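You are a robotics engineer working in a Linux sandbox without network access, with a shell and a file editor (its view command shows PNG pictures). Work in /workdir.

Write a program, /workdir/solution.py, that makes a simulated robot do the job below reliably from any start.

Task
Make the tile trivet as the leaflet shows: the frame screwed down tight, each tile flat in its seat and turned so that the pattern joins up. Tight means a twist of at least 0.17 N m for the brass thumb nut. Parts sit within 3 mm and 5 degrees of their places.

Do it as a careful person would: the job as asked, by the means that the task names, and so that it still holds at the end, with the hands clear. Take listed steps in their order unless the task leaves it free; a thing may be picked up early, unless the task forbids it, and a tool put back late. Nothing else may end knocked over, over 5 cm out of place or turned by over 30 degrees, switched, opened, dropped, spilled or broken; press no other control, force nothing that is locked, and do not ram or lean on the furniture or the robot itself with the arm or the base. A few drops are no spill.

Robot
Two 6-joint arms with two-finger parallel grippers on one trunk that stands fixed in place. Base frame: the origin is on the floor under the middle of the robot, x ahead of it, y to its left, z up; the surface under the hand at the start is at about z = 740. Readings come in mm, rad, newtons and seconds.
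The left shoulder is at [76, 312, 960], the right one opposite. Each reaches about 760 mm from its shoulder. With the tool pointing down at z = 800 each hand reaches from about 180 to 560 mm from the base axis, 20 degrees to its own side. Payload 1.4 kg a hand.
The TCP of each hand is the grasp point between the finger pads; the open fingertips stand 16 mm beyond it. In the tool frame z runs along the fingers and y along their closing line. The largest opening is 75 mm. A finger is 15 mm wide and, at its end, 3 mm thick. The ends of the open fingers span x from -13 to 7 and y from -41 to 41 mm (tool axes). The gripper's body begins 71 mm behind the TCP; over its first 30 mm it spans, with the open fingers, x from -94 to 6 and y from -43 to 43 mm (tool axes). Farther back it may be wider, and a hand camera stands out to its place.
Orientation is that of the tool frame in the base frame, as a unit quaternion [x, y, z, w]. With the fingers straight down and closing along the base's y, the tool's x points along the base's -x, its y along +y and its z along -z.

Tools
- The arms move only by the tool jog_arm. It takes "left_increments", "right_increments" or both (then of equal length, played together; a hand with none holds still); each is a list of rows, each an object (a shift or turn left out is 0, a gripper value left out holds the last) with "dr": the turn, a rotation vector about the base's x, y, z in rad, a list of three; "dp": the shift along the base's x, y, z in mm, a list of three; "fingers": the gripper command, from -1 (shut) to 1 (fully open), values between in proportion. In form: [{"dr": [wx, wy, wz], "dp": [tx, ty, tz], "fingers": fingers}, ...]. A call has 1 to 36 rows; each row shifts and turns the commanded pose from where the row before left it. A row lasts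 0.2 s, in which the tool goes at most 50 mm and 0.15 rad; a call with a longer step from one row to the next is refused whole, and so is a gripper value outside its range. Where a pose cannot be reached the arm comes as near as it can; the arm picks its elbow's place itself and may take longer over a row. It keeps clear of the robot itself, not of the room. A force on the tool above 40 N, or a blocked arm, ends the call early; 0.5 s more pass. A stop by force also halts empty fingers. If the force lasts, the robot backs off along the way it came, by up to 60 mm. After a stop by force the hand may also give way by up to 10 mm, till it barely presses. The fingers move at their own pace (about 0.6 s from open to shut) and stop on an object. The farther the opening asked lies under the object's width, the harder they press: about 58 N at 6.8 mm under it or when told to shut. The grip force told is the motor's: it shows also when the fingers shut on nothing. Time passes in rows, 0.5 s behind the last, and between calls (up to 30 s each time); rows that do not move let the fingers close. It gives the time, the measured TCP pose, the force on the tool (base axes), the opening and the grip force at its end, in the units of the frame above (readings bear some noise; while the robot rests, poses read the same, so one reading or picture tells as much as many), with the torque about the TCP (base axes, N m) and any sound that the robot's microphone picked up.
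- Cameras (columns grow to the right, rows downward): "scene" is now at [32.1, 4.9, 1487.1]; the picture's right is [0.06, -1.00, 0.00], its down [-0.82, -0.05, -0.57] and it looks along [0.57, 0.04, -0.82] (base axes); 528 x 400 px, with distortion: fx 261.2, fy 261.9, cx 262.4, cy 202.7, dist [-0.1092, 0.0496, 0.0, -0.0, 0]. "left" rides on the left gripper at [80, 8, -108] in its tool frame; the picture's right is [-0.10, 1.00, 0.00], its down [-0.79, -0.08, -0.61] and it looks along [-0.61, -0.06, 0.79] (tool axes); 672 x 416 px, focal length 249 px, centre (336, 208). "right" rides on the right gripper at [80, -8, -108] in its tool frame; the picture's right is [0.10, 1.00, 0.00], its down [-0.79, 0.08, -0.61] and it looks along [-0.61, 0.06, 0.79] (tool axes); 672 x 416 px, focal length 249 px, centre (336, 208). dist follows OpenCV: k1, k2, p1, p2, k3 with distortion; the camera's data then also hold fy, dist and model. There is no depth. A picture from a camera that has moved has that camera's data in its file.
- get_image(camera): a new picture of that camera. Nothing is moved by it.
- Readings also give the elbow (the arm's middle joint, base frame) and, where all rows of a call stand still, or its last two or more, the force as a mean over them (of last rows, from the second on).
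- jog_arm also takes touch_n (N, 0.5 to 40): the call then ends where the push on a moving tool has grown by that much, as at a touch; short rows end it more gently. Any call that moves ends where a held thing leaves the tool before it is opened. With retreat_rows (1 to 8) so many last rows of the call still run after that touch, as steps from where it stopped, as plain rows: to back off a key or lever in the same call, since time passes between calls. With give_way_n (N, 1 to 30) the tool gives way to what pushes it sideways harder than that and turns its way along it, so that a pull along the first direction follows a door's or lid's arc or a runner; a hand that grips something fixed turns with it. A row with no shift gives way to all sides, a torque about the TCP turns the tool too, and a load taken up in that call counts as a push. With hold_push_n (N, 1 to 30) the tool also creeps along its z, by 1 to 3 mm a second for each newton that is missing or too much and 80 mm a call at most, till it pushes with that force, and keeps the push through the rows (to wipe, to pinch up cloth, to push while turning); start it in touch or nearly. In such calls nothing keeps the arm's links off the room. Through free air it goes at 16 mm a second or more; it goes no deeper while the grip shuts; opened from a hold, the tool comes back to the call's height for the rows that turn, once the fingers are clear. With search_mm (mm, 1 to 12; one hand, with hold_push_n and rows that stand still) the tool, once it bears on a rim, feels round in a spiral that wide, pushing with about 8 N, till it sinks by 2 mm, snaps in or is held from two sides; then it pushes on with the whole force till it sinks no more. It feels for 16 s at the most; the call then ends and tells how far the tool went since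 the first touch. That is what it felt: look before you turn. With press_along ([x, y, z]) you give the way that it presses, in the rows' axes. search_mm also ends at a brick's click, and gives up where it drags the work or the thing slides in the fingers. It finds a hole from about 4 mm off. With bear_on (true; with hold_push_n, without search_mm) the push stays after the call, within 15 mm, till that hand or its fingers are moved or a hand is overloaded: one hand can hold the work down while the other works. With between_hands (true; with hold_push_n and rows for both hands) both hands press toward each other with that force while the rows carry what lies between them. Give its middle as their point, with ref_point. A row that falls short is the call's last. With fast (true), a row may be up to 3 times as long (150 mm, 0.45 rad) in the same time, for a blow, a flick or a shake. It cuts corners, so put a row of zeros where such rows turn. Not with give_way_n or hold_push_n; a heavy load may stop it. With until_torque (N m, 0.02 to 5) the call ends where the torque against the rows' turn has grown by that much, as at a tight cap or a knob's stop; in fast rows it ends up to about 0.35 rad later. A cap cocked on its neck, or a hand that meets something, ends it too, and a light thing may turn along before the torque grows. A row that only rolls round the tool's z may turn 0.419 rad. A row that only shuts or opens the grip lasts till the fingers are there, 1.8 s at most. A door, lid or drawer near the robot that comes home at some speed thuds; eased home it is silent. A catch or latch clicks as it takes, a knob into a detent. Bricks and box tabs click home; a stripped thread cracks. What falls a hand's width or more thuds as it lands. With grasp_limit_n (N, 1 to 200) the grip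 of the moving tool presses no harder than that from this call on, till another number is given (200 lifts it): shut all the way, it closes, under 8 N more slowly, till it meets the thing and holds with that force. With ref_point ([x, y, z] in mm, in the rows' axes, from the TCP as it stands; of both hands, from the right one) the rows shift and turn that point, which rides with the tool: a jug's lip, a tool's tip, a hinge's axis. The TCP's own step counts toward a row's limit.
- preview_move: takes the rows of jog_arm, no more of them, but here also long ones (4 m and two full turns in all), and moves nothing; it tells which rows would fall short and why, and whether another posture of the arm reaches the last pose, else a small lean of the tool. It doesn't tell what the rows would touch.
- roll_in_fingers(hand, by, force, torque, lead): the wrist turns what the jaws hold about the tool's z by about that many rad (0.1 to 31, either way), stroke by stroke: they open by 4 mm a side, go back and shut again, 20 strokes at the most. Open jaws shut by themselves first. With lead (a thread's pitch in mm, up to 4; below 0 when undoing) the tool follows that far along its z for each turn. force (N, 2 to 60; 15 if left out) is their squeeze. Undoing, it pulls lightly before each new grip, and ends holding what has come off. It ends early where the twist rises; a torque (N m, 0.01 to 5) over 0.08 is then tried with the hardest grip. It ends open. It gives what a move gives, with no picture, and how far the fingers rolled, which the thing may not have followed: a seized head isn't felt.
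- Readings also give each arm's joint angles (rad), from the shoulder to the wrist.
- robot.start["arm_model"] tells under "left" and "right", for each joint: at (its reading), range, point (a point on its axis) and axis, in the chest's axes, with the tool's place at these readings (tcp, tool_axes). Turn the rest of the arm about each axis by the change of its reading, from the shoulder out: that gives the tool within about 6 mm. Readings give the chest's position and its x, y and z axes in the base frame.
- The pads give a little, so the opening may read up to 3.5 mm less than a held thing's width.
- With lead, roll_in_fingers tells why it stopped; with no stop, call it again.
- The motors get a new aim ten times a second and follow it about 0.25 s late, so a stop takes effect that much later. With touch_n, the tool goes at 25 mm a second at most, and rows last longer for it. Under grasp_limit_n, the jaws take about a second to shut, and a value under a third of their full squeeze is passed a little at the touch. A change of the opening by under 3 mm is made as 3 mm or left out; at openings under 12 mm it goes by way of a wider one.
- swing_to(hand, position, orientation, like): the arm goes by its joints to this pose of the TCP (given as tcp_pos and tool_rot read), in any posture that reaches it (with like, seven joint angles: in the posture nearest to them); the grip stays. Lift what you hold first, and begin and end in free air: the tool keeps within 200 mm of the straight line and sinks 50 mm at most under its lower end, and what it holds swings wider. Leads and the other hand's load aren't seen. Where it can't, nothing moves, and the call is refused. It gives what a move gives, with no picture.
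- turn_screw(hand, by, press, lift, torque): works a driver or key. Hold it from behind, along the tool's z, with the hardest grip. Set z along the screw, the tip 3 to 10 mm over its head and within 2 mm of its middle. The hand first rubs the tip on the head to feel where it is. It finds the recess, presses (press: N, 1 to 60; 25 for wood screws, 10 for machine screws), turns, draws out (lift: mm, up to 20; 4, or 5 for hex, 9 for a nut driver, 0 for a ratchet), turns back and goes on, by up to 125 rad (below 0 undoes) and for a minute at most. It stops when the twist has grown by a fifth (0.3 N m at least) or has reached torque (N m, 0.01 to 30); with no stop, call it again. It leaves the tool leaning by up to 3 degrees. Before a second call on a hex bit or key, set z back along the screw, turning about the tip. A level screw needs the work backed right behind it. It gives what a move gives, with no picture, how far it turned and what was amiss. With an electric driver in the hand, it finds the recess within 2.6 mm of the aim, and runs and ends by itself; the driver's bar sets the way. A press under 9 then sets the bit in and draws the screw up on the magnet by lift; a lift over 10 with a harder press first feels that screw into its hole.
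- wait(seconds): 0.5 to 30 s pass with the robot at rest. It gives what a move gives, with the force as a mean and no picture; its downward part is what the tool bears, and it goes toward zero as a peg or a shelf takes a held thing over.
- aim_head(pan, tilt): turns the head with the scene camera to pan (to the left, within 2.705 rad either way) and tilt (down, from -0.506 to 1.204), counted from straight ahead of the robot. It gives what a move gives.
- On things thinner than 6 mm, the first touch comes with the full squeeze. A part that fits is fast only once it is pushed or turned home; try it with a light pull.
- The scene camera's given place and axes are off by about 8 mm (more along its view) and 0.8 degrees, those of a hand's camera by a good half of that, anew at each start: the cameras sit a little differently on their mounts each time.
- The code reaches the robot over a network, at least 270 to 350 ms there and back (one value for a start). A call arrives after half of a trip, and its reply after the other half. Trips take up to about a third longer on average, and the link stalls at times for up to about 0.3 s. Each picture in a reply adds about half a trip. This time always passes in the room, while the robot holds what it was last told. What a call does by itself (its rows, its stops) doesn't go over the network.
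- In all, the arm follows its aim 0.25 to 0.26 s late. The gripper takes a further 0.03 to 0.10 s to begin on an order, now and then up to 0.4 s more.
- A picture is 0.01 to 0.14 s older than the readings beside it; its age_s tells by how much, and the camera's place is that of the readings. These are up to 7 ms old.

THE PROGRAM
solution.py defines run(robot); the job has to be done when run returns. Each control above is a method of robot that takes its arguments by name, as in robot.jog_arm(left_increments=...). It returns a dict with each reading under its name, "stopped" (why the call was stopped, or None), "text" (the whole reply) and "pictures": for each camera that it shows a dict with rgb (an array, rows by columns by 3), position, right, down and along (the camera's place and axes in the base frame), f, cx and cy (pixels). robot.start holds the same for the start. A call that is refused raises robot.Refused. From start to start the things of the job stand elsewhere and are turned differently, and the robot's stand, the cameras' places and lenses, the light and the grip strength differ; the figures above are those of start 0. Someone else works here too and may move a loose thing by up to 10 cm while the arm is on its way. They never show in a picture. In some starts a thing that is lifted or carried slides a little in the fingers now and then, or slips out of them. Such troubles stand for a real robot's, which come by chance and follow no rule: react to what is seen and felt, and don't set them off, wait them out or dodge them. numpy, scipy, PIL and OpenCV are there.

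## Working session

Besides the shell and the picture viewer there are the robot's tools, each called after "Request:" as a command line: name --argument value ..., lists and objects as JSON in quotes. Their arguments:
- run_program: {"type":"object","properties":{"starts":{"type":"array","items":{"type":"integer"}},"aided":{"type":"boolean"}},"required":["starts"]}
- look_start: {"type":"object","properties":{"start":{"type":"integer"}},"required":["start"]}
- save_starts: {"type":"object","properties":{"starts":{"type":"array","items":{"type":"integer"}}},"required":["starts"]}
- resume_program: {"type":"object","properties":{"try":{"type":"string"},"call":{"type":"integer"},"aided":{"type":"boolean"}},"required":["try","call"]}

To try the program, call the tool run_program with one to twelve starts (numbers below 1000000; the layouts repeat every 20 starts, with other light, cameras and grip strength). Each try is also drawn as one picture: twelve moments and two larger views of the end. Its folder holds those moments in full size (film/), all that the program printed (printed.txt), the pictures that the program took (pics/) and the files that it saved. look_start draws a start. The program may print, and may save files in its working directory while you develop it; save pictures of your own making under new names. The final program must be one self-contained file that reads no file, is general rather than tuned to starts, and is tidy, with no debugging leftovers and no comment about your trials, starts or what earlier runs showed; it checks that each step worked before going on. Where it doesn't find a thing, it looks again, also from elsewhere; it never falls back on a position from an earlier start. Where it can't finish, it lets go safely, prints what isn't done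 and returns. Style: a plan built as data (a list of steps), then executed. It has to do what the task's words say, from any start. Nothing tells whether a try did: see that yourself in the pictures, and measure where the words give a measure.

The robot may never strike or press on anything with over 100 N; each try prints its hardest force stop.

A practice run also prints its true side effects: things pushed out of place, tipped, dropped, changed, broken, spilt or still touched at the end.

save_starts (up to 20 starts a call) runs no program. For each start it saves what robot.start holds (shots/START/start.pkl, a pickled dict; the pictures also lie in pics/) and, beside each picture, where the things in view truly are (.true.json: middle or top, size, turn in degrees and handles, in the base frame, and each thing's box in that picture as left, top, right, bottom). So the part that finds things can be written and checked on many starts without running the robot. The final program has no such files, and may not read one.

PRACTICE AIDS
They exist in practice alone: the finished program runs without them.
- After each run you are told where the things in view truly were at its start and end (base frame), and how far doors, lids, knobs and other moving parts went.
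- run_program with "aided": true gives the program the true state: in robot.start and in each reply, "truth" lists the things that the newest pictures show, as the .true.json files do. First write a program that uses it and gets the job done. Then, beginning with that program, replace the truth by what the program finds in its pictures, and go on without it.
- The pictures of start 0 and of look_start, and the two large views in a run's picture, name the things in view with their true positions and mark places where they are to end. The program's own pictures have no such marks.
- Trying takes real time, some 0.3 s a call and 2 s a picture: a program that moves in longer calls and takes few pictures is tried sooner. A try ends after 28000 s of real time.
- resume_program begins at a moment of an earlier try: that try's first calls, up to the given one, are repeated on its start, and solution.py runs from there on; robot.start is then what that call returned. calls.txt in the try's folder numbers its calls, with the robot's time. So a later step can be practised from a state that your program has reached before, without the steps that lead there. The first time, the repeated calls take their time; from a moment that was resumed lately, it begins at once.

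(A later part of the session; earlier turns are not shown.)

```bash
cd /workdir; cat src/b_arm.py
```

```text
# ---------------------------------------------------------------- arm geometry
# Joints: base yaw, shoulder, elbow, wrist pitch, wrist side, roll.

SIDE = {"left": 1.0, "right": -1.0}
UPPER_ARM, FOREARM, ELBOW_BEND = 264.0, float(np.hypot(245, 60)), float(np.arctan2(60, 245))
WRIST, HAND, TCP_OFFSET, SHOULDER_OFFSET = 74.05, 166.3, 44.0, 20.0
JOINT_LOW = np.array([-2.5, -1.5, 0.40, -1.53, -1.53, -2.05])
JOINT_HIGH = np.array([2.5, 2.05, 3.05, 1.53, 1.53, 2.05])
FINGERS_DOWN = turn(y=np.pi)
TIP = np.array([6.0, 0.0, 16.0])  # the corner of the fingertips that is lowest when the hand leans outward
FULL_OPENING = 75.0


def base_of(name):
    return np.array([60.0, 300.0 * SIDE[name], 960.0])


def forward(name, q):
    fore, lean = q[1] + q[2] - ELBOW_BEND, np.pi - q[1] - q[2] - q[3]
    out = SHOULDER_OFFSET + UPPER_ARM * np.sin(q[1]) + FOREARM * np.sin(fore) + WRIST * np.sin(lean)
    up = UPPER_ARM * np.cos(q[1]) + FOREARM * np.cos(fore) - WRIST * np.cos(lean)
    R = (turn(z=q[0]) @ turn(y=-lean) @ turn(x=q[4]) @ FINGERS_DOWN @ turn(z=q[5]))[:3, :3]
    return pose(base_of(name) + [out * np.cos(q[0]), out * np.sin(q[0]), up] + R @ [TCP_OFFSET, 0, HAND], R)


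def inverse(name, T):
    """Joint angles for a tool pose; the elbow comes out straight where the pose is too far away."""
    wrist = T[:3, 3] - T[:3, :3] @ [TCP_OFFSET, 0, HAND] - base_of(name)
    yaw = np.arctan2(wrist[1], wrist[0])
    local = turn(z=-yaw) @ T
    side, lean = np.arcsin(np.clip(local[1, 2], -1, 1)), np.arctan2(local[0, 2], -local[2, 2])
    roll = yaw_of((turn(y=-lean) @ turn(x=side) @ FINGERS_DOWN).T @ pose(R=local[:3, :3]))
    out = np.hypot(wrist[0], wrist[1]) - SHOULDER_OFFSET - WRIST * np.sin(lean)
    up = wrist[2] + WRIST * np.cos(lean)
    bend = np.arccos(np.clip((out ** 2 + up ** 2 - UPPER_ARM ** 2 - FOREARM ** 2) / (2 * UPPER_ARM * FOREARM), -1, 1))
    shoulder = np.arctan2(out, up) - np.arctan2(FOREARM * np.sin(bend), UPPER_ARM + FOREARM * np.cos(bend))
    elbow = bend + ELBOW_BEND
    return np.array([yaw, shoulder, elbow, np.pi - lean - shoulder - elbow, side, roll])


def joint_margin(q):
    return float(min((q - JOINT_LOW).min(), (JOINT_HIGH - q).min()))


def jacobian(pose_of, q):
    T = pose_of(q)
    return np.column_stack([gap(pose_of(q + 1e-5 * axis), T) / 1e-5 for axis in np.eye(6)])


def hand_pose(tip, azimuth, lean, side=0.0):
    """The tool pose with the fingertips' corner at tip, the fingers leaning toward the azimuth."""
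    return pose(tip) @ turn(z=azimuth) @ turn(x=side) @ turn(y=-lean) @ FINGERS_DOWN @ pose(-TIP)


def bearing(name, point):
    d = np.asarray(point)[:2] - base_of(name)[:2]
    return np.arctan2(d[1], d[0])


def gravity_load(q):
    """The weight's moment on shoulder and elbow, as a share of that of the outstretched arm."""
    fore = np.sin(q[1] + q[2] - ELBOW_BEND)
    return np.array([0.55 * np.sin(q[1]) + 0.45 * np.sin(fore), fore])


# ---------------------------------------------------------------- moving a soft arm with friction

FRICTION = np.array([7.0, 14.0, 11.0, 26.0, 20.0, 16.0]) * 1e-3  # rad by which a joint trails its command
LOAD_FRICTION = 22e-3  # added at the shoulder under the full weight
SCATTER = np.array([2.0, 2.5, 7.0, 2.0, 2.0, 2.0]) * 1e-3  # how exactly a joint makes a small step
STIFFNESS = np.array([80.0, 80.0, 80.0, 10.0, 10.0, 10.0]) * 1e3  # N mm / rad
SUBSETS = [np.array(s) for s in itertools.product((False, True), repeat=6) if any(s)]


class Trouble(Exception):
    """A step did not work out; the plan may try it again."""


class Arm:
    """One arm: its readings, its calibration, and moves that allow for the joints' friction."""

    def __init__(self, robot, name):
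        self.robot, self.name = robot, name
        self.calibration = np.zeros(11)  # joint zeros, sag of shoulder and elbow, shift of the base
        self.extra_lag = np.zeros((2, 6))  # learnt, for each direction
        self.read(robot.start)
        self.command = self.q.copy()

    def read(self, reply):
        s = SIDE[self.name]
        a = np.array(reply[self.name + "_joint angles"])
        q = np.array([-s * a[0], a[1], a[3], a[4], s * (a[5] - np.pi / 2), -s * a[6]])
        told = pose(reply[self.name + "_tcp_pos"], Rotation.from_quat(reply[self.name + "_tool_rot"]).as_matrix())
        weight = 1 / np.array([0.1, 0.1, 0.1, 1e-3, 1e-3, 1e-3])
        J = jacobian(lambda j: forward(self.name, j), q) * weight[:, None]
        self.q = q + np.linalg.solve(J.T @ J + np.eye(6) / 1e-3 ** 2, J.T @ (gap(told, forward(self.name, q)) * weight))
        self.opening = reply[self.name + "_opening"]
        self.reply = reply

    def true_pose(self, q, calibration=None):
        c = self.calibration if calibration is None else calibration
        return pose(c[8:]) @ forward(self.name, q + self.joint_errors(q, c))

    @staticmethod
    def joint_errors(q, c):
        return c[:6] + np.r_[0, c[6:8] * gravity_load(q), 0, 0, 0]

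    @property
    def tool(self):
        return self.true_pose(self.q)

    def joints_for(self, T):
        q = inverse(self.name, pose(-self.calibration[8:]) @ T)
        return q - self.joint_errors(q - self.calibration[:6], self.calibration)

    def margin(self, T):
        """How far (rad) the joints stay from their ends, with the command that holds them there."""
        true_bend = inverse(self.name, pose(-self.calibration[8:]) @ T)[2]
        return min(joint_margin(self.joints_for(T)) - 0.03, true_bend - JOINT_LOW[2])

    def lead(self, q, direction):
        """How far the command has to run ahead of joints that move in these directions."""
        width = FRICTION + np.eye(6)[1] * LOAD_FRICTION * abs(gravity_load(q)[0])
        return direction * (width + np.where(direction > 0, self.extra_lag[0], self.extra_lag[1]))

    def send(self, commands, fingers=None, **options):
        """Plays joint commands as rows; fingers maps the index of a command to an opening."""
        rows, last = [], self.command
        for index, command in enumerate(commands):
            command = np.clip(command, JOINT_LOW, JOINT_HIGH)
            whole = gap(forward(self.name, command), forward(self.name, last))
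            count = int(max(norm(whole[:3]) / 45, norm(whole[3:]) / 0.14)) + 1
            poses = [forward(self.name, q) for q in np.linspace(last, command, count + 1)]
            steps = [gap(b, a) for a, b in zip(poses, poses[1:])]
            new = [{"dp": d[:3].tolist(), "dr": d[3:].tolist()} for d in steps]
            if fingers and index in fingers:
                new[0]["fingers"] = float(np.clip(2 * fingers[index] / FULL_OPENING - 1, -1, 1))
            rows += new
            last = command
        self.command = last
        for first in range(0, len(rows), 36):
            self.read(self.robot.jog_arm(**{self.name + "_increments": rows[first:first + 36]}, **options))
            if self.reply["stopped"]:
                why = self.reply["stopped"]
                self.take_command()
                raise Trouble(f"the {self.name} arm was stopped: {why}")

    def take_command(self):
        """After a stop the commanded pose is unknown: set it anew, a little above where the hand is."""
        self.command = self.q.copy()
        for lift in (10, 30, 0):
            q = np.clip(inverse(self.name, shift(z=lift) @ forward(self.name, self.q)), JOINT_LOW + 0.05, JOINT_HIGH - 0.05)
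            T = forward(self.name, q)
            try:
                self.read(self.robot.swing_to(hand=self.name, position=T[:3, 3].tolist(),
                                              orientation=Rotation.from_matrix(T[:3, :3]).as_quat().tolist()))
            except self.robot.Refused:
                continue
            self.command = q
            return

    def leading(self, path, start):
        """Commands that make the joints follow the path from start on."""
        steps = np.diff([start] + list(path), axis=0)
        return [q + self.lead(q, np.clip(step / 1.5e-3, -1, 1)) for q, step in zip(path, steps)]

    def line(self, start, goal, step=40.0, spin=0.13):
        """Joint waypoints along a straight line of the tool, slower toward its end."""
        whole = gap(goal, start)
        count = max(norm(whole[:3]) / step, norm(whole[3:]) / spin, 1e-3)
        ease = [count - left for left in (0.75, 0.2) if left < count]
        marks = (list(np.linspace(0, ease[0], int(np.ceil(ease[0])) + 1)[1:-1]) if ease else []) + ease + [count]
        return [self.joints_for(blend(start, goal, mark / count)) for mark in marks]

    def follow(self, path, opening=None):
        """Runs along joint waypoints and leaves the command where it holds the joints still."""
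        commands = self.leading(path, self.q)
        self.send(commands + [commands[-1], path[-1]], None if opening is None else {0: opening})

    def nudge(self, change):
        """A small step of some joints while the others stay stuck; learns how far they trail."""
        start, direction = self.q, np.sign(change)
        lead = self.lead(start, direction)
        goal = start + change
        self.send([start + 0.8 * lead, goal + lead, goal + lead, goal + lead, goal])
        short = np.clip((goal - self.q) * direction, -6e-3, 6e-3)
        self.extra_lag[0] += 0.6 * short * (direction > 0)
        self.extra_lag[1] += 0.6 * short * (direction < 0)
        self.extra_lag = np.clip(self.extra_lag, -0.6 * FRICTION - 4e-3, 0.6 * FRICTION + 6e-3)

    def best_step(self, goal, part, weight):
        """The joint step expected to leave the least weighted error of a point that the hand carries."""
        error = weight @ gap(goal @ part, self.tool @ part)
        J = weight @ jacobian(lambda q: self.true_pose(q) @ part, self.q)
        noise = (J ** 2).sum(0) * SCATTER ** 2
        best = (error @ error, np.zeros(6))
        for used in SUBSETS:
            A = J[:, used]
            step = np.linalg.solve(A.T @ A + np.eye(used.sum()) * 0.03 / 0.03 ** 2, A.T @ error)
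            cost = norm(error - A @ step) ** 2 + noise[used].sum()
            if cost < best[0]:
                best = (cost, np.zeros(6))
                best[1][used] = step
        return best[1]

    def miss(self, goal, part, weight):
        return float(np.abs(weight @ gap(goal @ part, self.tool @ part)).max())

    def settle(self, goal, weight, part=pose(TIP), tries=5):
        """Brings the tool to the goal, going by the readings, till the weighted error is under one."""
        for _ in range(tries):
            if self.miss(goal, part, weight) < 1:
                return True
            step = self.best_step(goal, part, weight)
            if not step.any():
                break
            self.nudge(step)
        return self.miss(goal, part, weight) < 1

    def grip(self, opening, rows=3, **options):
        self.send([self.command] * rows, {0: opening}, **options)


def tolerance(along, across, up, tilt=1.5, spin=1.5, azimuth=0.0):
    """Weights for errors: mm along and across the azimuth and upward, degrees of tilt and spin."""
    axes = np.kron(np.eye(2), turn(z=-azimuth)[:3, :3])
    return np.diag(1 / np.array([along, across, up, tilt * DEG, tilt * DEG, spin * DEG])) @ axes
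```

```bash
cd /workdir; cat src/c_render.py
```

```text
# ---------------------------------------------------------------- drawing models and fitting them to pictures


@dataclass
class Face:
    points: np.ndarray
    normal: np.ndarray
    colour: np.ndarray
    texture: np.ndarray = None


def hull_faces(points, colour, side_shade=0.55, top=None, texture=None):
    """The faces of the convex body round the points; the upward one may have its own look."""
    points = np.asarray(points, float)
    planes, faces = [], []
    for plane in ConvexHull(points).equations:
        if any(norm(plane - other) < 1e-4 for other in planes):
            continue
        planes.append(plane)
        n = plane[:3]
        ring = points[np.abs(points @ n + plane[3]) < 1e-4]
        d = ring - ring.mean(0)
        ring = ring[np.argsort(np.arctan2(d @ np.cross(n, d[0]), d @ d[0]))]
        shade = side_shade + (1 - side_shade) * max(n[2], 0)
        is_top = n[2] > 0.999
        look = np.array(top if is_top and top is not None else colour, np.float32) * shade
        faces.append(Face(ring, n, look, texture if is_top else None))
    return faces


def box(xs, ys, zs, colour, **look):
    return hull_faces(list(itertools.product(xs, ys, zs)), colour, **look)


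def circle(x, y, z, radius, count=16):
    a = np.arange(count) * 2 * np.pi / count
    return np.c_[x + radius * np.cos(a), y + radius * np.sin(a), np.full(count, z)]


def lathe(x, y, profile, colour, count=16, **look):
    return hull_faces(np.vstack([circle(x, y, z, r, count) for r, z in profile]), colour, **look)


def placed(T, faces):
    """The faces of a model, carried into another frame."""
    return [Face(apply(T, f.points), T[:3, :3] @ f.normal, f.colour,
                 None if f.texture is None else (f.texture[0], T @ f.texture[1])) for f in faces]


@dataclass
class View:
    """A picture without lens distortion; camera is where the readings put it."""
    rgb: np.ndarray
    K: np.ndarray
    camera: np.ndarray
    clear: np.ndarray

    def project(self, points):
        p = np.asarray(points) @ self.K.T
        return p[..., :2] / np.maximum(p[..., 2:], 1e-3)

    def rays(self, pixels):
        pixels = np.asarray(pixels, float)
        return np.concatenate([pixels, np.ones(pixels.shape[:-1] + (1,))], -1) @ np.linalg.inv(self.K).T

    def crop(self, left, top, right, bottom, scale=1):
        """A part of the picture, made smaller by a whole factor."""
        h, w = self.clear.shape
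        left, top = int(np.clip(left, 0, w - 8 * scale)), int(np.clip(top, 0, h - 8 * scale))
        cols = max(8, (int(min(right, w)) - left) // scale)
        rows = max(8, (int(min(bottom, h)) - top) // scale)
        part = np.s_[top:top + rows * scale, left:left + cols * scale]
        K = rescaled(self.K - [[0, 0, left], [0, 0, top], [0, 0, 0]], 1 / scale)
        rgb = cv2.resize(self.rgb[part], (cols, rows), interpolation=cv2.INTER_AREA)
        clear = cv2.resize(self.clear[part].astype(np.float32), (cols, rows), interpolation=cv2.INTER_AREA)
        return View(rgb, K, self.camera, clear > 0.99)


def rescaled(K, factor):
    return np.array([[factor, 0, (factor - 1) / 2], [0, factor, (factor - 1) / 2], [0, 0, 1]]) @ K


def make_view(picture):
    K = np.array([[picture["f"], 0, picture["cx"]], [0, picture.get("fy", picture["f"]), picture["cy"]], [0, 0, 1]])
    rgb = np.asarray(picture["rgb"], np.float32)
    if picture.get("dist") is not None:
        rgb = cv2.undistort(rgb, K, np.asarray(picture["dist"], float))
    axes = np.column_stack([picture["right"], picture["down"], picture["along"]])
    camera = pose(picture["position"], Rotation.from_matrix(axes).as_matrix())
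    return View(rgb, K, camera, np.ones(rgb.shape[:2], bool))


def clip_near(points, near=12.0):
    if points[:, 2].min() >= near:
        return points
    kept = []
    for a, b in zip(points, np.roll(points, -1, 0)):
        if a[2] >= near:
            kept.append(a)
        if (a[2] >= near) != (b[2] >= near):
            kept.append(a + (b - a) * (near - a[2]) / (b[2] - a[2]))
    return np.array(kept).reshape(-1, 3)


def render(view, bodies, fine, background):
    """Draws (pose in the camera's frame, faces) pairs.

    Gives the picture, and at fine times its size the inverse depth and the index of the body.
    """
    h, w = view.clear.shape
    K = rescaled(view.K, fine)
    K_inv = np.linalg.inv(K)
    size = np.array([w * fine, h * fine])
    nearness = np.zeros(size[::-1], np.float32)
    label = np.zeros(size[::-1], np.int16)
    colours, owners, textured = [np.float32(background)], [-1], []
    for index, (T, faces) in enumerate(bodies):
        R, t = T[:3, :3], T[:3, 3]
        eye = -R.T @ t
        for face in faces:
            offset = face.normal @ (face.points[0] - eye)
            if offset > -0.05:
                continue
            points = clip_near(face.points @ R.T + t)
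            if len(points) < 3:
                continue
            pixels = points @ K[:2].T / points[:, 2:]
            low = np.maximum(np.floor(pixels.min(0)), 0).astype(int)
            high = np.minimum(np.ceil(pixels.max(0)) + 1, size).astype(int)
            if (high <= low).any():
                continue
            part = np.s_[low[1]:high[1], low[0]:high[0]]
            u = np.arange(low[0], high[0], dtype=np.float32)
            v = np.arange(low[1], high[1], dtype=np.float32)[:, None]
            inside = convex_mask(pixels, u, v)
            a, b, c = np.float32(R @ face.normal @ K_inv / offset)
            near = a * u + (b * v + c)
            inside &= near > nearness[part]
            np.copyto(nearness[part], near, where=inside)
            np.copyto(label[part], len(colours), where=inside)
            if face.texture is not None:
                textured.append((len(colours), part, low, face.texture[0], T @ face.texture[1]))
            colours.append(face.colour)
            owners.append(index)
    image = np.take(np.array(colours).clip(0, 255).astype(np.uint8), label, axis=0)
    for number, part, low, bitmap, T in textured:
        H = (K - [[0, 0, low[0]], [0, 0, low[1]], [0, 0, 0]]) @ T[:3, [0, 1, 3]]
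        inside = label[part] == number
        drawn = cv2.warpPerspective(bitmap, H, inside.shape[::-1], borderMode=cv2.BORDER_REPLICATE)
        np.copyto(image[part], drawn, where=inside[..., None])
    image = cv2.resize(image, (w, h), interpolation=cv2.INTER_AREA).astype(np.float32)
    return image, nearness, np.take(np.array(owners, np.int8), label)


def convex_mask(corners, u, v):
    """Which pixels of the grid (u across, v down) lie in the convex polygon."""
    step = np.concatenate([corners[1:], corners[:1]]) - corners
    dv = np.where(np.abs(step[:, 1]) < 1e-9, 1e-9, step[:, 1])
    t = (v - corners[:, 1]) / dv
    crossing = corners[:, 0] + t * step[:, 0]
    hit = (t >= 0) & (t <= 1)
    first = np.where(hit, crossing, np.inf).min(1, keepdims=True).astype(np.float32)
    last = np.where(hit, crossing, -np.inf).max(1, keepdims=True).astype(np.float32)
    return (u >= first) & (u <= last)


OPPONENT = np.float32([[0.33, 0.33, 0.33], [0.6, 0, -0.6], [-0.4, 0.8, -0.4]])


def opponent(rgb, blur):
    return cv2.GaussianBlur(cv2.transform(rgb, OPPONENT), (0, 0), blur)


def profiles(image, centres, normals, reach):
    """Slope of the colour along each normal, in steps of half a pixel."""
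    steps = np.arange(-2 * reach - 1, 2 * reach + 2) * 0.5
    grid = (centres[:, None] + steps[:, None] * normals[:, None]).astype(np.float32)
    values = cv2.remap(image, grid, None, cv2.INTER_CUBIC, borderMode=cv2.BORDER_REPLICATE)
    return values[:, 2:] - values[:, :-2]


def edge_samples(drawn, spacing):
    """Points on the edges of a drawn picture, with the edges' normals."""
    gx = cv2.Sobel(drawn, cv2.CV_32F, 1, 0, scale=0.125)
    gy = cv2.Sobel(drawn, cv2.CV_32F, 0, 1, scale=0.125)
    ones = np.ones((1, 3), np.float32)
    xx, xy, yy = (cv2.transform(m, ones) for m in (gx * gx, gx * gy, gy * gy))
    energy = xx + yy
    h, w = (np.array(energy.shape) // spacing) * spacing
    cells = energy[:h, :w].reshape(h // spacing, spacing, w // spacing, spacing).swapaxes(1, 2)
    cells = cells.reshape(h // spacing, w // spacing, -1)
    row, col = np.nonzero(cells.max(2) > 16)
    best = cells[row, col].argmax(1)
    v, u = row * spacing + best // spacing, col * spacing + best % spacing
    crest = energy[v, u] > 0.6 * cv2.dilate(energy, np.ones((3, 3)))[v, u]
    xx, xy, yy = (cv2.GaussianBlur(m, (0, 0), 1.2)[v, u] for m in (xx, xy, yy))
    straight = np.hypot(xx - yy, 2 * xy) > 0.6 * (xx + yy)
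    angle = 0.5 * np.arctan2(2 * xy, xx - yy)
    keep = crest & straight
    return np.c_[u, v][keep].astype(float), np.c_[np.cos(angle), np.sin(angle)][keep]


def look_up(image, pixels):
    h, w = image.shape[:2]
    index = np.rint(pixels).astype(int)
    return image[np.clip(index[..., 1], 0, h - 1), np.clip(index[..., 0], 0, w - 1)]


def match_profiles(drawn, seen, centres, normals, reach, half=3):
    """For each edge point the three best shifts along its normal, and how well they match."""
    window = np.exp(-0.5 * (np.arange(-2 * half, 2 * half + 1) * 0.5 / (0.6 * half)) ** 2).astype(np.float32)
    model = profiles(drawn, centres, normals, half)
    real = profiles(seen, centres, normals, half + reach)
    weighted = model * window[:, None]
    dot = np.einsum("nkcs,nsc->nk", sliding_window_view(real, len(window), axis=1), weighted)
    power = sliding_window_view((real ** 2).sum(2), len(window), axis=1) @ window
    own = (model * weighted).sum((1, 2))[:, None]
    score = dot / np.sqrt(own * (power + 0.02 * own + 8))
    before, at, after = score[:, :-2], score[:, 1:-1], score[:, 2:]
    peaks = np.where((at >= before) & (at > after), at, 0)
    order = np.argsort(-peaks, axis=1)[:, :3]
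    before, at, after, peaks = (np.take_along_axis(m, order, 1) for m in (before, at, after, peaks))
    between = 0.5 * (before - after) / np.minimum(before - 2 * at + after, -1e-6)
    return (order + 1 + np.clip(between, -0.5, 0.5)) * 0.5 - reach, np.maximum(peaks, 0)


@dataclass
class Edges:
    """Edge points of a model (camera frame) and where the picture shows such edges."""
    pixels: np.ndarray
    normals: np.ndarray
    points: np.ndarray
    shifts: np.ndarray
    scores: np.ndarray


def find_edges(view, T, faces, others, reach, fine, background, spacing=3):
    drawn, nearness, owner = render(view, [(T, faces)] + list(others), fine, background)
    drawn = opponent(drawn, 0.9)
    pixels, normals = edge_samples(drawn, spacing)
    sides = (pixels[:, None] + np.array([-1.5, 0, 1.5])[:, None] * normals[:, None] + 0.5) * fine - 0.5
    near = look_up(nearness, sides)
    front = near.argmax(1)[:, None]
    mine = np.take_along_axis(look_up(owner, sides), front, 1)[:, 0] == 0
    clear = cv2.erode(view.clear.astype(np.uint8), np.ones((5, 5)), borderValue=0)
    keep = mine & (look_up(clear, pixels) > 0)
    if keep.sum() < 8:
        return None
    pixels, normals = pixels[keep], normals[keep]
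    points = view.rays(pixels) / near.max(1)[keep, None]
    shifts, scores = match_profiles(drawn, opponent(view.rgb, 0.6), pixels, normals, reach)
    scores = scores * (look_up(clear, pixels[:, None] + shifts[..., None] * normals[:, None]) > 0)
    return Edges(pixels, normals, points, shifts, scores)


def edge_jacobian(view, points, normals, origin):
    """Pixels along each normal for a shift of the body and a turn about its origin."""
    z = points[:, 2:]
    g = normals * [view.K[0, 0], view.K[1, 1]]
    g = np.c_[g, -(g * points[:, :2] / z).sum(1)] / z
    return np.c_[g, np.cross(points - origin, g)]


@dataclass
class Fit:
    """A pose in the camera's frame, its covariance, and the share of edge points that agree."""
    T: np.ndarray
    cov: np.ndarray
    agree: float = 0.0
    count: int = 0
    points: np.ndarray = None
    hits: np.ndarray = None

    def spread(self, point=(0, 0, 0)):
        """Standard deviation (mm) of a point of the body, in its worst direction."""
        J = np.c_[np.eye(3), np.cross(self.T[:3, :3] @ np.asarray(point, float), np.eye(3))]
        return float(np.sqrt(np.linalg.eigvalsh(J @ self.cov @ J.T)[-1]))


def solve_edges(view, edges, T, expected, prior, reach):
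    """The pose that agrees with most matched edges; prior is the information about expected."""
    local = apply(inv(T), edges.points)
    quality = edges.scores ** 4
    trust = min(1.0, (30 / len(local)) ** 0.5) / 0.45 ** 2
    for width in np.geomspace(max(reach * 0.6, 0.8), 0.6, 10):
        points = apply(T, local)
        slid = ((view.project(points) - edges.pixels) * edges.normals).sum(1)
        error = edges.shifts - slid[:, None]
        weight = quality * np.exp(-0.5 * (error / width) ** 2)
        weight /= weight.sum(1, keepdims=True) + 0.15
        J = edge_jacobian(view, points, edges.normals, T[:3, 3])
        scale = trust * (0.6 / width) ** 2
        information = scale * (J.T * weight.sum(1)) @ J + prior
        pull = scale * J.T @ (weight * error).sum(1) + prior @ gap(expected, T)
        T = moved(T, np.linalg.solve(information, pull))
    hits = ((np.abs(error) < 1.0) & (edges.scores > 0.6)).any(1)
    return Fit(T, np.linalg.inv(information), float(hits.mean()), len(hits), local, hits)


def extent(view, T, faces, margin):
    points = apply(T, np.vstack([f.points for f in faces]))
    if points[:, 2].min() < 12:
        return 0, 0, view.clear.shape[1], view.clear.shape[0]
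    pixels = view.project(points)
    return (*(pixels.min(0) - margin), *(pixels.max(0) + margin))


def loose_prior(mm, degrees):
    return np.diag(1 / np.r_[np.full(3, mm), np.full(3, degrees * DEG)] ** 2)


def fit(view, T, faces, prior, others=(), passes=((1, 5), (1, 3)), background=None, expected=None):
    """Moves a model (pose T in the camera's frame) till its edges lie on the picture's.

    Each pass gives the factor by which the picture is made smaller and the reach in its pixels.
    """
    expected = T if expected is None else expected
    result = Fit(T, np.linalg.inv(prior))
    for number, (scale, reach) in enumerate(passes):
        part = view.crop(*extent(view, result.T, faces, (reach + 6) * scale), scale)
        fine = 3 if number == len(passes) - 1 else 2
        spacing = 3 if part.clear.size > 6000 else 2
        edges = find_edges(part, result.T, faces, others, reach, fine, MAT if background is None else background, spacing)
        if edges is None:
            return Fit(T, np.linalg.inv(prior))
        result = solve_edges(part, edges, result.T, expected, prior, reach)
    return result


def features(rgb, clear):
    """Colour edges of like strength whatever the light."""
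    image = opponent(np.log(rgb + 25), 0.8) * np.float32([0.6, 1, 1])
    g = np.dstack([cv2.Sobel(image, cv2.CV_32F, 1, 0, scale=0.125), cv2.Sobel(image, cv2.CV_32F, 0, 1, scale=0.125)])
    g /= np.sqrt((g ** 2).sum(2, keepdims=True) + 0.03 ** 2)
    return g * cv2.erode(clear.astype(np.uint8), np.ones((3, 3)))[..., None]


def correlate(image, template):
    return sum(cv2.matchTemplate(np.ascontiguousarray(image[..., c:c + 3]), np.ascontiguousarray(template[..., c:c + 3]),
                                 cv2.TM_CCORR) for c in (0, 3))


def search(view, T, faces, reach, scale, spins=(0,)):
    """Swings a model about the camera to where, within reach pixels, it looks most like the picture."""
    part = view.crop(*extent(view, T, faces, reach + 4 * scale), scale)
    pad = reach // scale
    seen = np.pad(features(part.rgb, part.clear), ((pad, pad), (pad, pad), (0, 0)))
    best = (-1, T)
    for spin in spins:
        trial = T @ turn(z=spin)
        drawn, _, owner = render(part, [(trial, faces)], 2, MAT)
        if owner.max() < 0:
            continue
        template = features(drawn, np.ones_like(part.clear))
        score = correlate(seen, template) / ((template ** 2).sum() + 1e-6)
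        v, u = np.unravel_index(score.argmax(), score.shape)
        if score[v, u] > best[0]:
            centre = np.argwhere(owner == 0).mean(0)[::-1] / 2
            a, b = (r / norm(r) for r in part.rays([centre, centre + [u - pad, v - pad]]))
            best = (score[v, u], turn(*np.cross(a, b)) @ trial)
    return best[1]
```

```bash
cd /workdir; cat models0.py; cat devlib.py; cat mm.py; cat tr.py
```

```text
MAT=(150,155,165)
G=dict(half=103,thick=8,pitch=52.5,ribw=2,ribh=2,ribl=65,stud=91,studr=2.6,studh=18,studc=1.5,
 jx=10,jw=14,jy=60,jh=6,jx2=10,jw2=14,
 rl=103,rw=12,rh=11,lap=78,laph=5.5,hole=91,holer=3.3,
 nr=12,nh=16,nc=4,ncr=10,nb=1,
 th=12,c0=52.0,r1=34,r2=71,r3=75,ea=-18,eb=17.5,ew=7.5,ed=8.5,edr=3.7,ca=34,cb=75,cw=12,cc=82,cd=108,cx=5.5,lp=1.0,
 mg=24.8,ma=4,mb=22.5,mw=4,mc=5.5,md=17.5,mx=2.6,my=4.5,mch=2,size=25,msize=25)
WOOD=(222,200,150);RIB=(200,195,190);STEEL=(150,148,150);PINE=(215,170,110);WALNUT=(100,62,52);BRASS=(165,120,25)
WHITE=(230,230,228);YELLOW=(225,185,35);BLUE=(45,70,160);GREEN=(65,135,80);RED=(185,65,45);CLAY=(135,65,40)
def m_board(g):
    h=g['half'];f=box((-h,h),(-h,h),(-g['thick'],0),WOOD,side_shade=.5)
    for s in(-.5,.5):
        c=s*g['pitch'];w=g['ribw']/2;l=g['ribl']
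        f+=box((c-w,c+w),(-l,l),(0,g['ribh']),RIB,side_shade=.4)+box((-l,l),(c-w,c+w),(0,g['ribh']),RIB,side_shade=.4)
    for a in(-1,1):
        for b in(-1,1):
            r=g['studr'];f+=lathe(a*g['stud'],b*g['stud'],[(r,0),(r,g['studh']-g['studc']),(r-.8,g['studh'])],STEEL,12,side_shade=.8)
            f+=box((a*h,a*(h+g['jx'])),(b*g['jy']-g['jw'],b*g['jy']+g['jw']),(-g['thick'],g['jh']-g['thick']),PINE)
        f+=box((-g['jw2'],g['jw2']),(a*h,a*(h+g['jx2'])),(-g['thick'],g['jh']-g['thick']),PINE)
    return f
def m_rail(g,dark):
    c=WALNUT if dark else PINE;w=(-g['rw'],g['rw']);H=g['rh']
    f=box((-g['lap'],g['lap']),w,(0,H),c);z=(g['laph'],H) if dark else (0,g['laph'])
    for s in(-1,1):
        f+=box((s*g['lap'],s*g['rl']),w,z,c)
        f.append(Face(circle(s*g['hole'],0,z[1]+.05,g['holer']),np.array([0,0,1.]),np.float32(c)*.3))
    return f
def m_nut(g):
    r=g['nr'];return lathe(0,0,[(r,g['nc']),(r,g['nh']-g['nb']),(r-g['nb'],g['nh'])],BRASS,24,side_shade=.65)+lathe(0,0,[(g['ncr'],0),(g['ncr'],g['nc'])],BRASS,side_shade=.3)
def tex(g,kind,n=8):
    im=np.zeros((52*n,52*n,3),np.uint8)
    def fill(p,c,line=False):
        q=[np.int32(np.rint(((p[:,:2]+26)*n-.5)*16))]
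        cv2.fillPoly(im,q,c,cv2.LINE_AA,4)
        if line: cv2.polylines(im,q,True,(90,80,60),1,cv2.LINE_AA,4)
    def disc(x,y,r,c,line=False): fill(circle(x,y,0,r,180),c,line)
    def leaf(x,y,ang,a,b,w,c):
        t=np.linspace(0,1,40);u=a+(b-a)*t;v=w*np.abs(np.sin(np.pi*t))**g['lp']
        p=np.r_[np.c_[u,v],np.c_[u,-v][::-1]];C,S=np.cos(ang),np.sin(ang)
        fill(p@np.array([[C,S],[-S,C]])+[x,y],c,True)
    if kind=='middle':
        im[:]=WHITE;disc(0,0,g['mg'],GREEN)
        for k in range(4):
            leaf(0,0,k*np.pi/2,g['ma'],g['mb'],g['mw'],WHITE);leaf(0,0,(k+.5)*np.pi/2,g['mc'],g['md'],g['mx'],WHITE)
        disc(0,0,g['my'],YELLOW)
    else:
        x=-g['c0'];y=x if kind=='corner' else 0
        im[:]=BLUE;disc(x,y,g['r3'],WHITE);disc(x,y,g['r2'],YELLOW,True);disc(x,y,g['r1'],WHITE,True)
        if kind=='edge': leaf(0,0,0,g['ea'],g['eb'],g['ew'],WHITE);disc(g['ed'],0,g['edr'],RED)
        else: leaf(x,y,np.pi/4,g['ca'],g['cb'],g['cw'],BLUE);leaf(x,y,np.pi/4,g['cc'],g['cd'],g['cx'],WHITE)
    return im,np.array([[1/n,0,0,.5/n-26],[0,1/n,0,.5/n-26],[0,0,1,0],[0,0,0,1]])
def m_tile(g,kind):
    s=g['msize' if kind=='middle' else 'size'];c=g['mch'] if kind=='middle' else 0
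    pts={(a*u,b*v,z) for a in(-1,1) for b in(-1,1) for u,v in((s,s-c),(s-c,s)) for z in(0,-g['th'])}
    return hull_faces(list(pts),CLAY,texture=tex(g,kind))
def model(g,name):
    if name=='board': return m_board(g)
    if name in('light','dark'): return m_rail(g,name=='dark')
    if name=='nut': return m_nut(g)
    return m_tile(g,name)
def overlay(view,bodies,fits=()):
    d,_,own=render(view,bodies,2,MAT)
    im=cv2.resize(view.rgb,None,fx=2,fy=2,interpolation=cv2.INTER_CUBIC).clip(0,255).astype(np.uint8)[:,:,::-1].copy()
    for f in fits:
        if f.points is None: continue
        for p,h in zip(view.project(apply(f.T,f.points)),f.hits):
            cv2.circle(im,(int(p[0]*2+1),int(p[1]*2+1)),1,(0,200,0) if h else (0,0,255),-1)
    return im
def crude_mask(v,hand):
    m=np.ones(v.clear.shape,np.uint8); dark=(cv2.GaussianBlur(v.rgb,(0,0),1).max(2)<75)&(np.ptp(v.rgb,axis=2)<18)
    dark[:150]=0; n,l=cv2.connectedComponents(dark.astype(np.uint8))
    ids=set(np.unique(l[300:330,200:470]))-{0}
    m=cv2.dilate(np.isin(l,list(ids)).astype(np.uint8),np.ones((5,5)))==0; m[290:]=0
    v.clear=m; return v

import pickle
np.set_printoptions(precision=2,suppress=True,linewidth=170)
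class Rec:
    """dev only: records calls"""
    def __init__(s,r): s.r=r; s.start=r.start; s.Refused=r.Refused; s.log=[]; s.t=0; s.n=0; s.truth=r.start.get('truth')
    def __getattr__(s,name):
        def f(**k):
            o=getattr(s.r,name)(**k); s.n+=1; s.t=o.get('time_s',s.t)
            if o.get('pictures') and 'truth' in o: s.truth=o['truth']
            return o
        return f
import sys,cv2,numpy as np
# mm.py out cols scale files...
out,cols,sc=sys.argv[1],int(sys.argv[2]),float(sys.argv[3]); ims=[]
for f in sys.argv[4:]:
    crop=None
    if ':' in f: f,c=f.split(':'); crop=[int(v) for v in c.split(',')]
    im=cv2.imread(f)
    if crop: im=im[crop[1]:crop[3],crop[0]:crop[2]]
    im=cv2.resize(im,None,fx=sc,fy=sc,interpolation=cv2.INTER_CUBIC if sc>1 else cv2.INTER_AREA)
    cv2.putText(im,f.split('/')[-1][:-4],(3,14),0,.5,(0,0,255),1); ims.append(im)
h=max(i.shape[0] for i in ims); w=max(i.shape[1] for i in ims)
ims=[np.pad(i,((0,h-i.shape[0]),(0,w-i.shape[1]),(0,0))) for i in ims]
while len(ims)%cols: ims.append(ims[0]*0)
cv2.imwrite(out,np.vstack([np.hstack(ims[i:i+cols]) for i in range(0,len(ims),cols)]))
import json,glob
for s in range(20):
    th={}
    for f in glob.glob(f'shots/{s}/pics/*.true.json'):
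        for t in json.load(open(f))['things']:
            th[(t['name'],tuple(t['centre']))]=t
    out=[]
    for k,t in sorted(th.items()):
        n=k[0]
        c=t['centre']
        ab={'light frame rail':'L','dark frame rail':'D','middle tile':'M','edge tile':'E','corner tile':'C','brass thumb nut':'N'}.get(n,n)
        out.append(f"{ab}{c[0]:.0f},{c[1]:.0f},{c[2]-700:.0f}"+(f"/{t['yaw']:.0f}" if ab in 'LM' else '')+(f"T{t['tilt']}" if t['tilt'] else ''))
    print(s,' '.join(out))
```

View /workdir/start0/pics/000_scene.png

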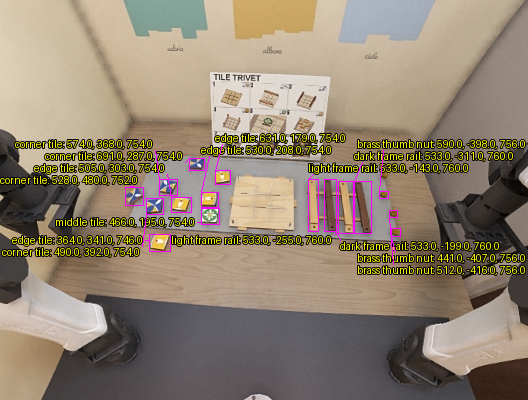

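```bash
cd /workdir; python3 tr.py; ls v | head -80; ls runs/005_start20/pics | head -100; cat ex5.py | head -60
```

```text
0 N441,-407,56 N512,-416,56 N590,-398,56 C490,392,54 C528,480,52T11 C574,368,54 C691,287,54 D533,-311,60 D533,-199,60 E364,341,46 E505,303,54 E530,208,54 E631,179,54 L533,-255,60/0 L533,-143,60/0 M466,195,54/91
1 N279,-510,48 N509,-515,56 N670,-429,56 C424,194,54 C528,258,54 C589,375,53T12 C651,220,54 D533,-411,60 D533,-299,60 E410,270,53T13 E454,375,53T16 E530,108,54 E688,-36,54 L533,-355,60/0 L533,-243,60/0 M448,108,54/-86
2 N349,-371,48 N399,-279,48 N597,-380,56 C365,322,46 C408,470,53T17 C624,423,54 C690,299,54 D533,-311,60 D533,-199,60 E476,351,54 E494,425,54 E530,208,54 E612,294,54 L533,-255,60/0 L533,-143,60/0 M448,208,54/-86
3 N402,-499,49T10 N495,-566,48 N701,-434,56 C355,260,46 C431,365,54 C683,118,54 C701,271,54 D533,-411,60 D533,-299,60 E458,203,54 E532,329,54 E569,116,54 E673,197,54 L533,-355,60/0 L533,-243,60/0 M467,99,54/-53
4 N328,-480,48 N451,-493,56 N668,-410,56 C424,213,54 C530,280,54 C594,380,52T12 C642,104,54 D533,-411,60 D533,-299,60 E272,204,46 E392,350,51T9 E572,87,54 E612,194,54 L533,-355,60/0 L533,-243,60/0 M448,108,54/-86
5 N400,-458,48 N446,-561,48 N685,-419,56 C450,199,54 C503,353,54 C612,169,54 C711,262,54 D533,-411,60 D533,-299,60 E406,330,53T12 E530,108,54 E530,194,54 E692,19,54 L533,-355,60/0 L533,-243,60/0 M448,108,54/-86
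6 N305,-403,48 N510,-451,48 N673,-312,56 C355,291,46 C530,380,54 C540,290,54 C637,208,54 D533,-311,60 D533,-199,60 E269,336,46 E523,447,54 E554,182,54 E688,72,54 L533,-255,60/0 L533,-143,60/0 M448,208,54/-86
7 N289,-382,48 N349,-340,48 N595,-461,56 C444,221,54 C469,364,54 C702,36,54 C708,278,54 D533,-411,60 D533,-299,60 E320,252,46 E527,220,54 E582,111,54 E695,178,54 L533,-355,60/0 L533,-243,60/0 M439,128,54/-114
8 N256,-399,48 N271,-296,48 N544,-351,56 C412,474,53T17 C526,425,54 C658,387,54 C687,216,54 D533,-311,60 D533,-199,60 E282,310,46 E472,314,54 E536,231,54 E688,301,54 L533,-255,60/0 L533,-143,60/0 M448,208,54/-86
9 N334,-424,48 N339,-570,48 N668,-371,56 C335,245,46 C525,264,54 C670,356,54 C686,137,54 D533,-411,60 D533,-299,60 E444,271,54 E499,380,52T11 E522,137,54 E698,14,54 L533,-355,60/0 L533,-243,60/0 M448,108,54/-86
10 N294,-285,48 N392,-507,48 N606,-483,48 C343,332,46 C452,295,54 C656,377,54 C664,174,54 D533,-361,60 D533,-249,60 E503,407,54 E513,127,54 E536,206,54 E666,253,54 L533,-305,60/0 L533,-193,60/0 M448,158,54/-86
11 N395,-400,51T82 N443,-518,48 N535,-484,51T82 C317,335,46 C404,238,52T13 C607,377,54 C612,158,54 D533,-361,60 D533,-249,60 E457,394,54 E530,244,54 E540,129,54 E677,252,54 L533,-305,60/0 L533,-193,60/0 M431,136,54/153
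12 N399,-260,48 N401,-333,48 N679,-238,56 C289,404,46 C477,359,54 C690,337,54 C702,462,54 D533,-261,60 D533,-149,60 E448,430,54 E488,530,52T11 E574,263,54 E689,235,54 L533,-205,60/0 L533,-93,60/0 M432,228,54/118
13 N373,-391,48 N399,-197,48 N662,-317,56 C454,380,54 C530,430,54 C631,501,54 C694,353,54 D533,-261,60 D533,-149,60 E257,377,46 E423,489,54 E530,303,54 E650,223,54 L533,-205,60/0 L533,-93,60/0 M448,258,54/-86
14 N297,-489,48 N384,-559,48 N672,-350,56 C394,354,51T9 C493,367,54 C640,335,54 C670,99,54 D533,-411,60 D533,-299,60 E317,193,46 E468,242,54 E530,108,54 E624,216,54 L533,-355,60/0 L533,-243,60/0 M448,108,54/-86
15 N334,-281,48 N382,-429,48 N687,-208,56 C505,332,54 C525,514,54 C667,499,54 C681,383,54 D533,-261,60 D533,-149,60 E248,415,46 E348,399,46 E530,258,54 E702,267,54 L533,-205,60/0 L533,-93,60/0 M455,230,54/-148
16 N332,-240,48 N505,-412,48 N612,-329,56 C329,362,46 C504,490,54 C623,500,54 C698,103,54 D533,-261,60 D533,-149,60 E425,496,54 E451,411,54 E538,287,54 E648,279,54 L533,-205,60/0 L533,-93,60/0 M432,236,54/-17
17 N267,-337,48 N367,-249,48 N536,-380,49T10 C442,317,54 C530,356,54 C621,460,54 C680,19,54 D533,-261,60 D533,-149,60 E317,332,46 E453,463,54 E515,232,54 E699,341,54 L533,-205,60/0 L533,-93,60/0 M430,235,54/9
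18 N281,-250,48 N355,-438,48 N708,-326,56 C454,357,54 C516,436,54 C681,157,54 C694,433,54 D533,-311,60 D533,-199,60 E307,328,46 E428,456,54 E601,212,54 E695,299,54 L533,-255,60/0 L533,-143,60/0 M448,208,54/-86
19 N327,-478,48 N479,-413,56 N575,-430,49T10 C348,308,46 C530,380,54 C644,433,54 C687,131,54 D533,-311,60 D533,-199,60 E435,451,54 E527,476,53T12 E530,208,54 E701,267,54 L533,-255,60/0 L533,-143,60/0 M448,208,54/-86
a.png
b.png
m0.png
m1.png
000_left.json
000_left.png
000_right.json
000_right.png
000_scene.json
000_scene.png
006_left.json
006_left.png
011_left.json
011_left.png
016_left.json
016_left.png
021_left.json
021_left.png
026_left.json
026_left.png
031_left.json
031_left.png
036_left.json
036_left.png
041_left.json
041_left.png
046_left.json
046_left.png
051_left.json
051_left.png
059_right.json
059_right.png
064_right.json
064_right.png
069_right.json
069_right.png
074_right.json
074_right.png
079_right.json
079_right.png
084_right.json
084_right.png
089_right.json
089_right.png
091_scene.json
091_scene.png
def run(robot):
    r=Rec(robot); rng=np.random.default_rng(1); log=[]
    for name in SIDE:
        a=Arm(r,name); s=SIDE[name]
        send=a.send
        def logged(c,*k,**kw):
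            q0=a.q.copy(); send(c,*k,**kw); log.append((name,q0,np.array(c),a.q.copy()))
        a.send=logged
        for i in range(14):
            while 1:
                p=[rng.uniform(300,640),s*rng.uniform(-40,420),rng.uniform(830,850)]
                T=hand_pose(p,bearing(name,p)+rng.uniform(-.9,.9),rng.uniform(0,.7))
                if a.margin(T)>.03 and a.margin(shift(z=20)@T)>.03: break
            a.follow(a.line(a.tool,shift(z=20)@T)); e0=gap(a.tool,shift(z=20)@T)
            a.follow(a.line(a.tool,T,8)); e1=gap(a.tool,T)
            n=r.n; W=tolerance(.4,.4,1.5,1,.5); ok=a.settle(T,W,tries=8)
            print(name,e0[:3],e1[:3],ok,r.n-n,gap(a.tool@pose(TIP),T@pose(TIP))*[1,1,1,57,57,57])
        print(a.extra_lag*1000)
        a.follow(a.line(a.tool,hand_pose([260,s*450,950],0,0)))
    pickle.dump(log,open('log.pkl','wb'))
```

```bash
cd /workdir; P=runs/005_start20/pics; python3 mm.py v/a.png 2 1.0 $P/006_left.png $P/021_left.png $P/041_left.png $P/064_right.png $P/074_right.png $P/084_right.png; python3 - <<'E'
import pickle
G,views=pickle.load(open('cal1.pkl','rb'))[:2]
print({k:round(float(v),2) for k,v in G.items()})
E
cat runs/005_start20/calls.txt | head -20; cat start0/pics/000_right.true.json 2>/dev/null | head -30; ls start0/pics
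```

```text
1 2.9 s jog_arm
2 5.1 s jog_arm
3 7.0 s jog_arm
4 8.0 s jog_arm
5 8.3 s get_image
6 10.5 s jog_arm
7 11.8 s jog_arm
8 12.8 s jog_arm
9 13.1 s get_image
10 15.9 s jog_arm
11 17.7 s jog_arm
12 18.8 s jog_arm
13 19.1 s get_image
14 21.3 s jog_arm
15 23.1 s jog_arm
16 24.1 s jog_arm
17 24.5 s get_image
18 26.4 s jog_arm
19 28.1 s jog_arm
20 29.5 s jog_arm
000_left.json
000_left.png
000_right.json
000_right.png
000_scene.json
000_scene.pngTraceback (most recent call last):
  File "<stdin>", line 2, in <module>
AttributeError: Can't get attribute 'View' on <module '__main__' from '<stdin>'>
```

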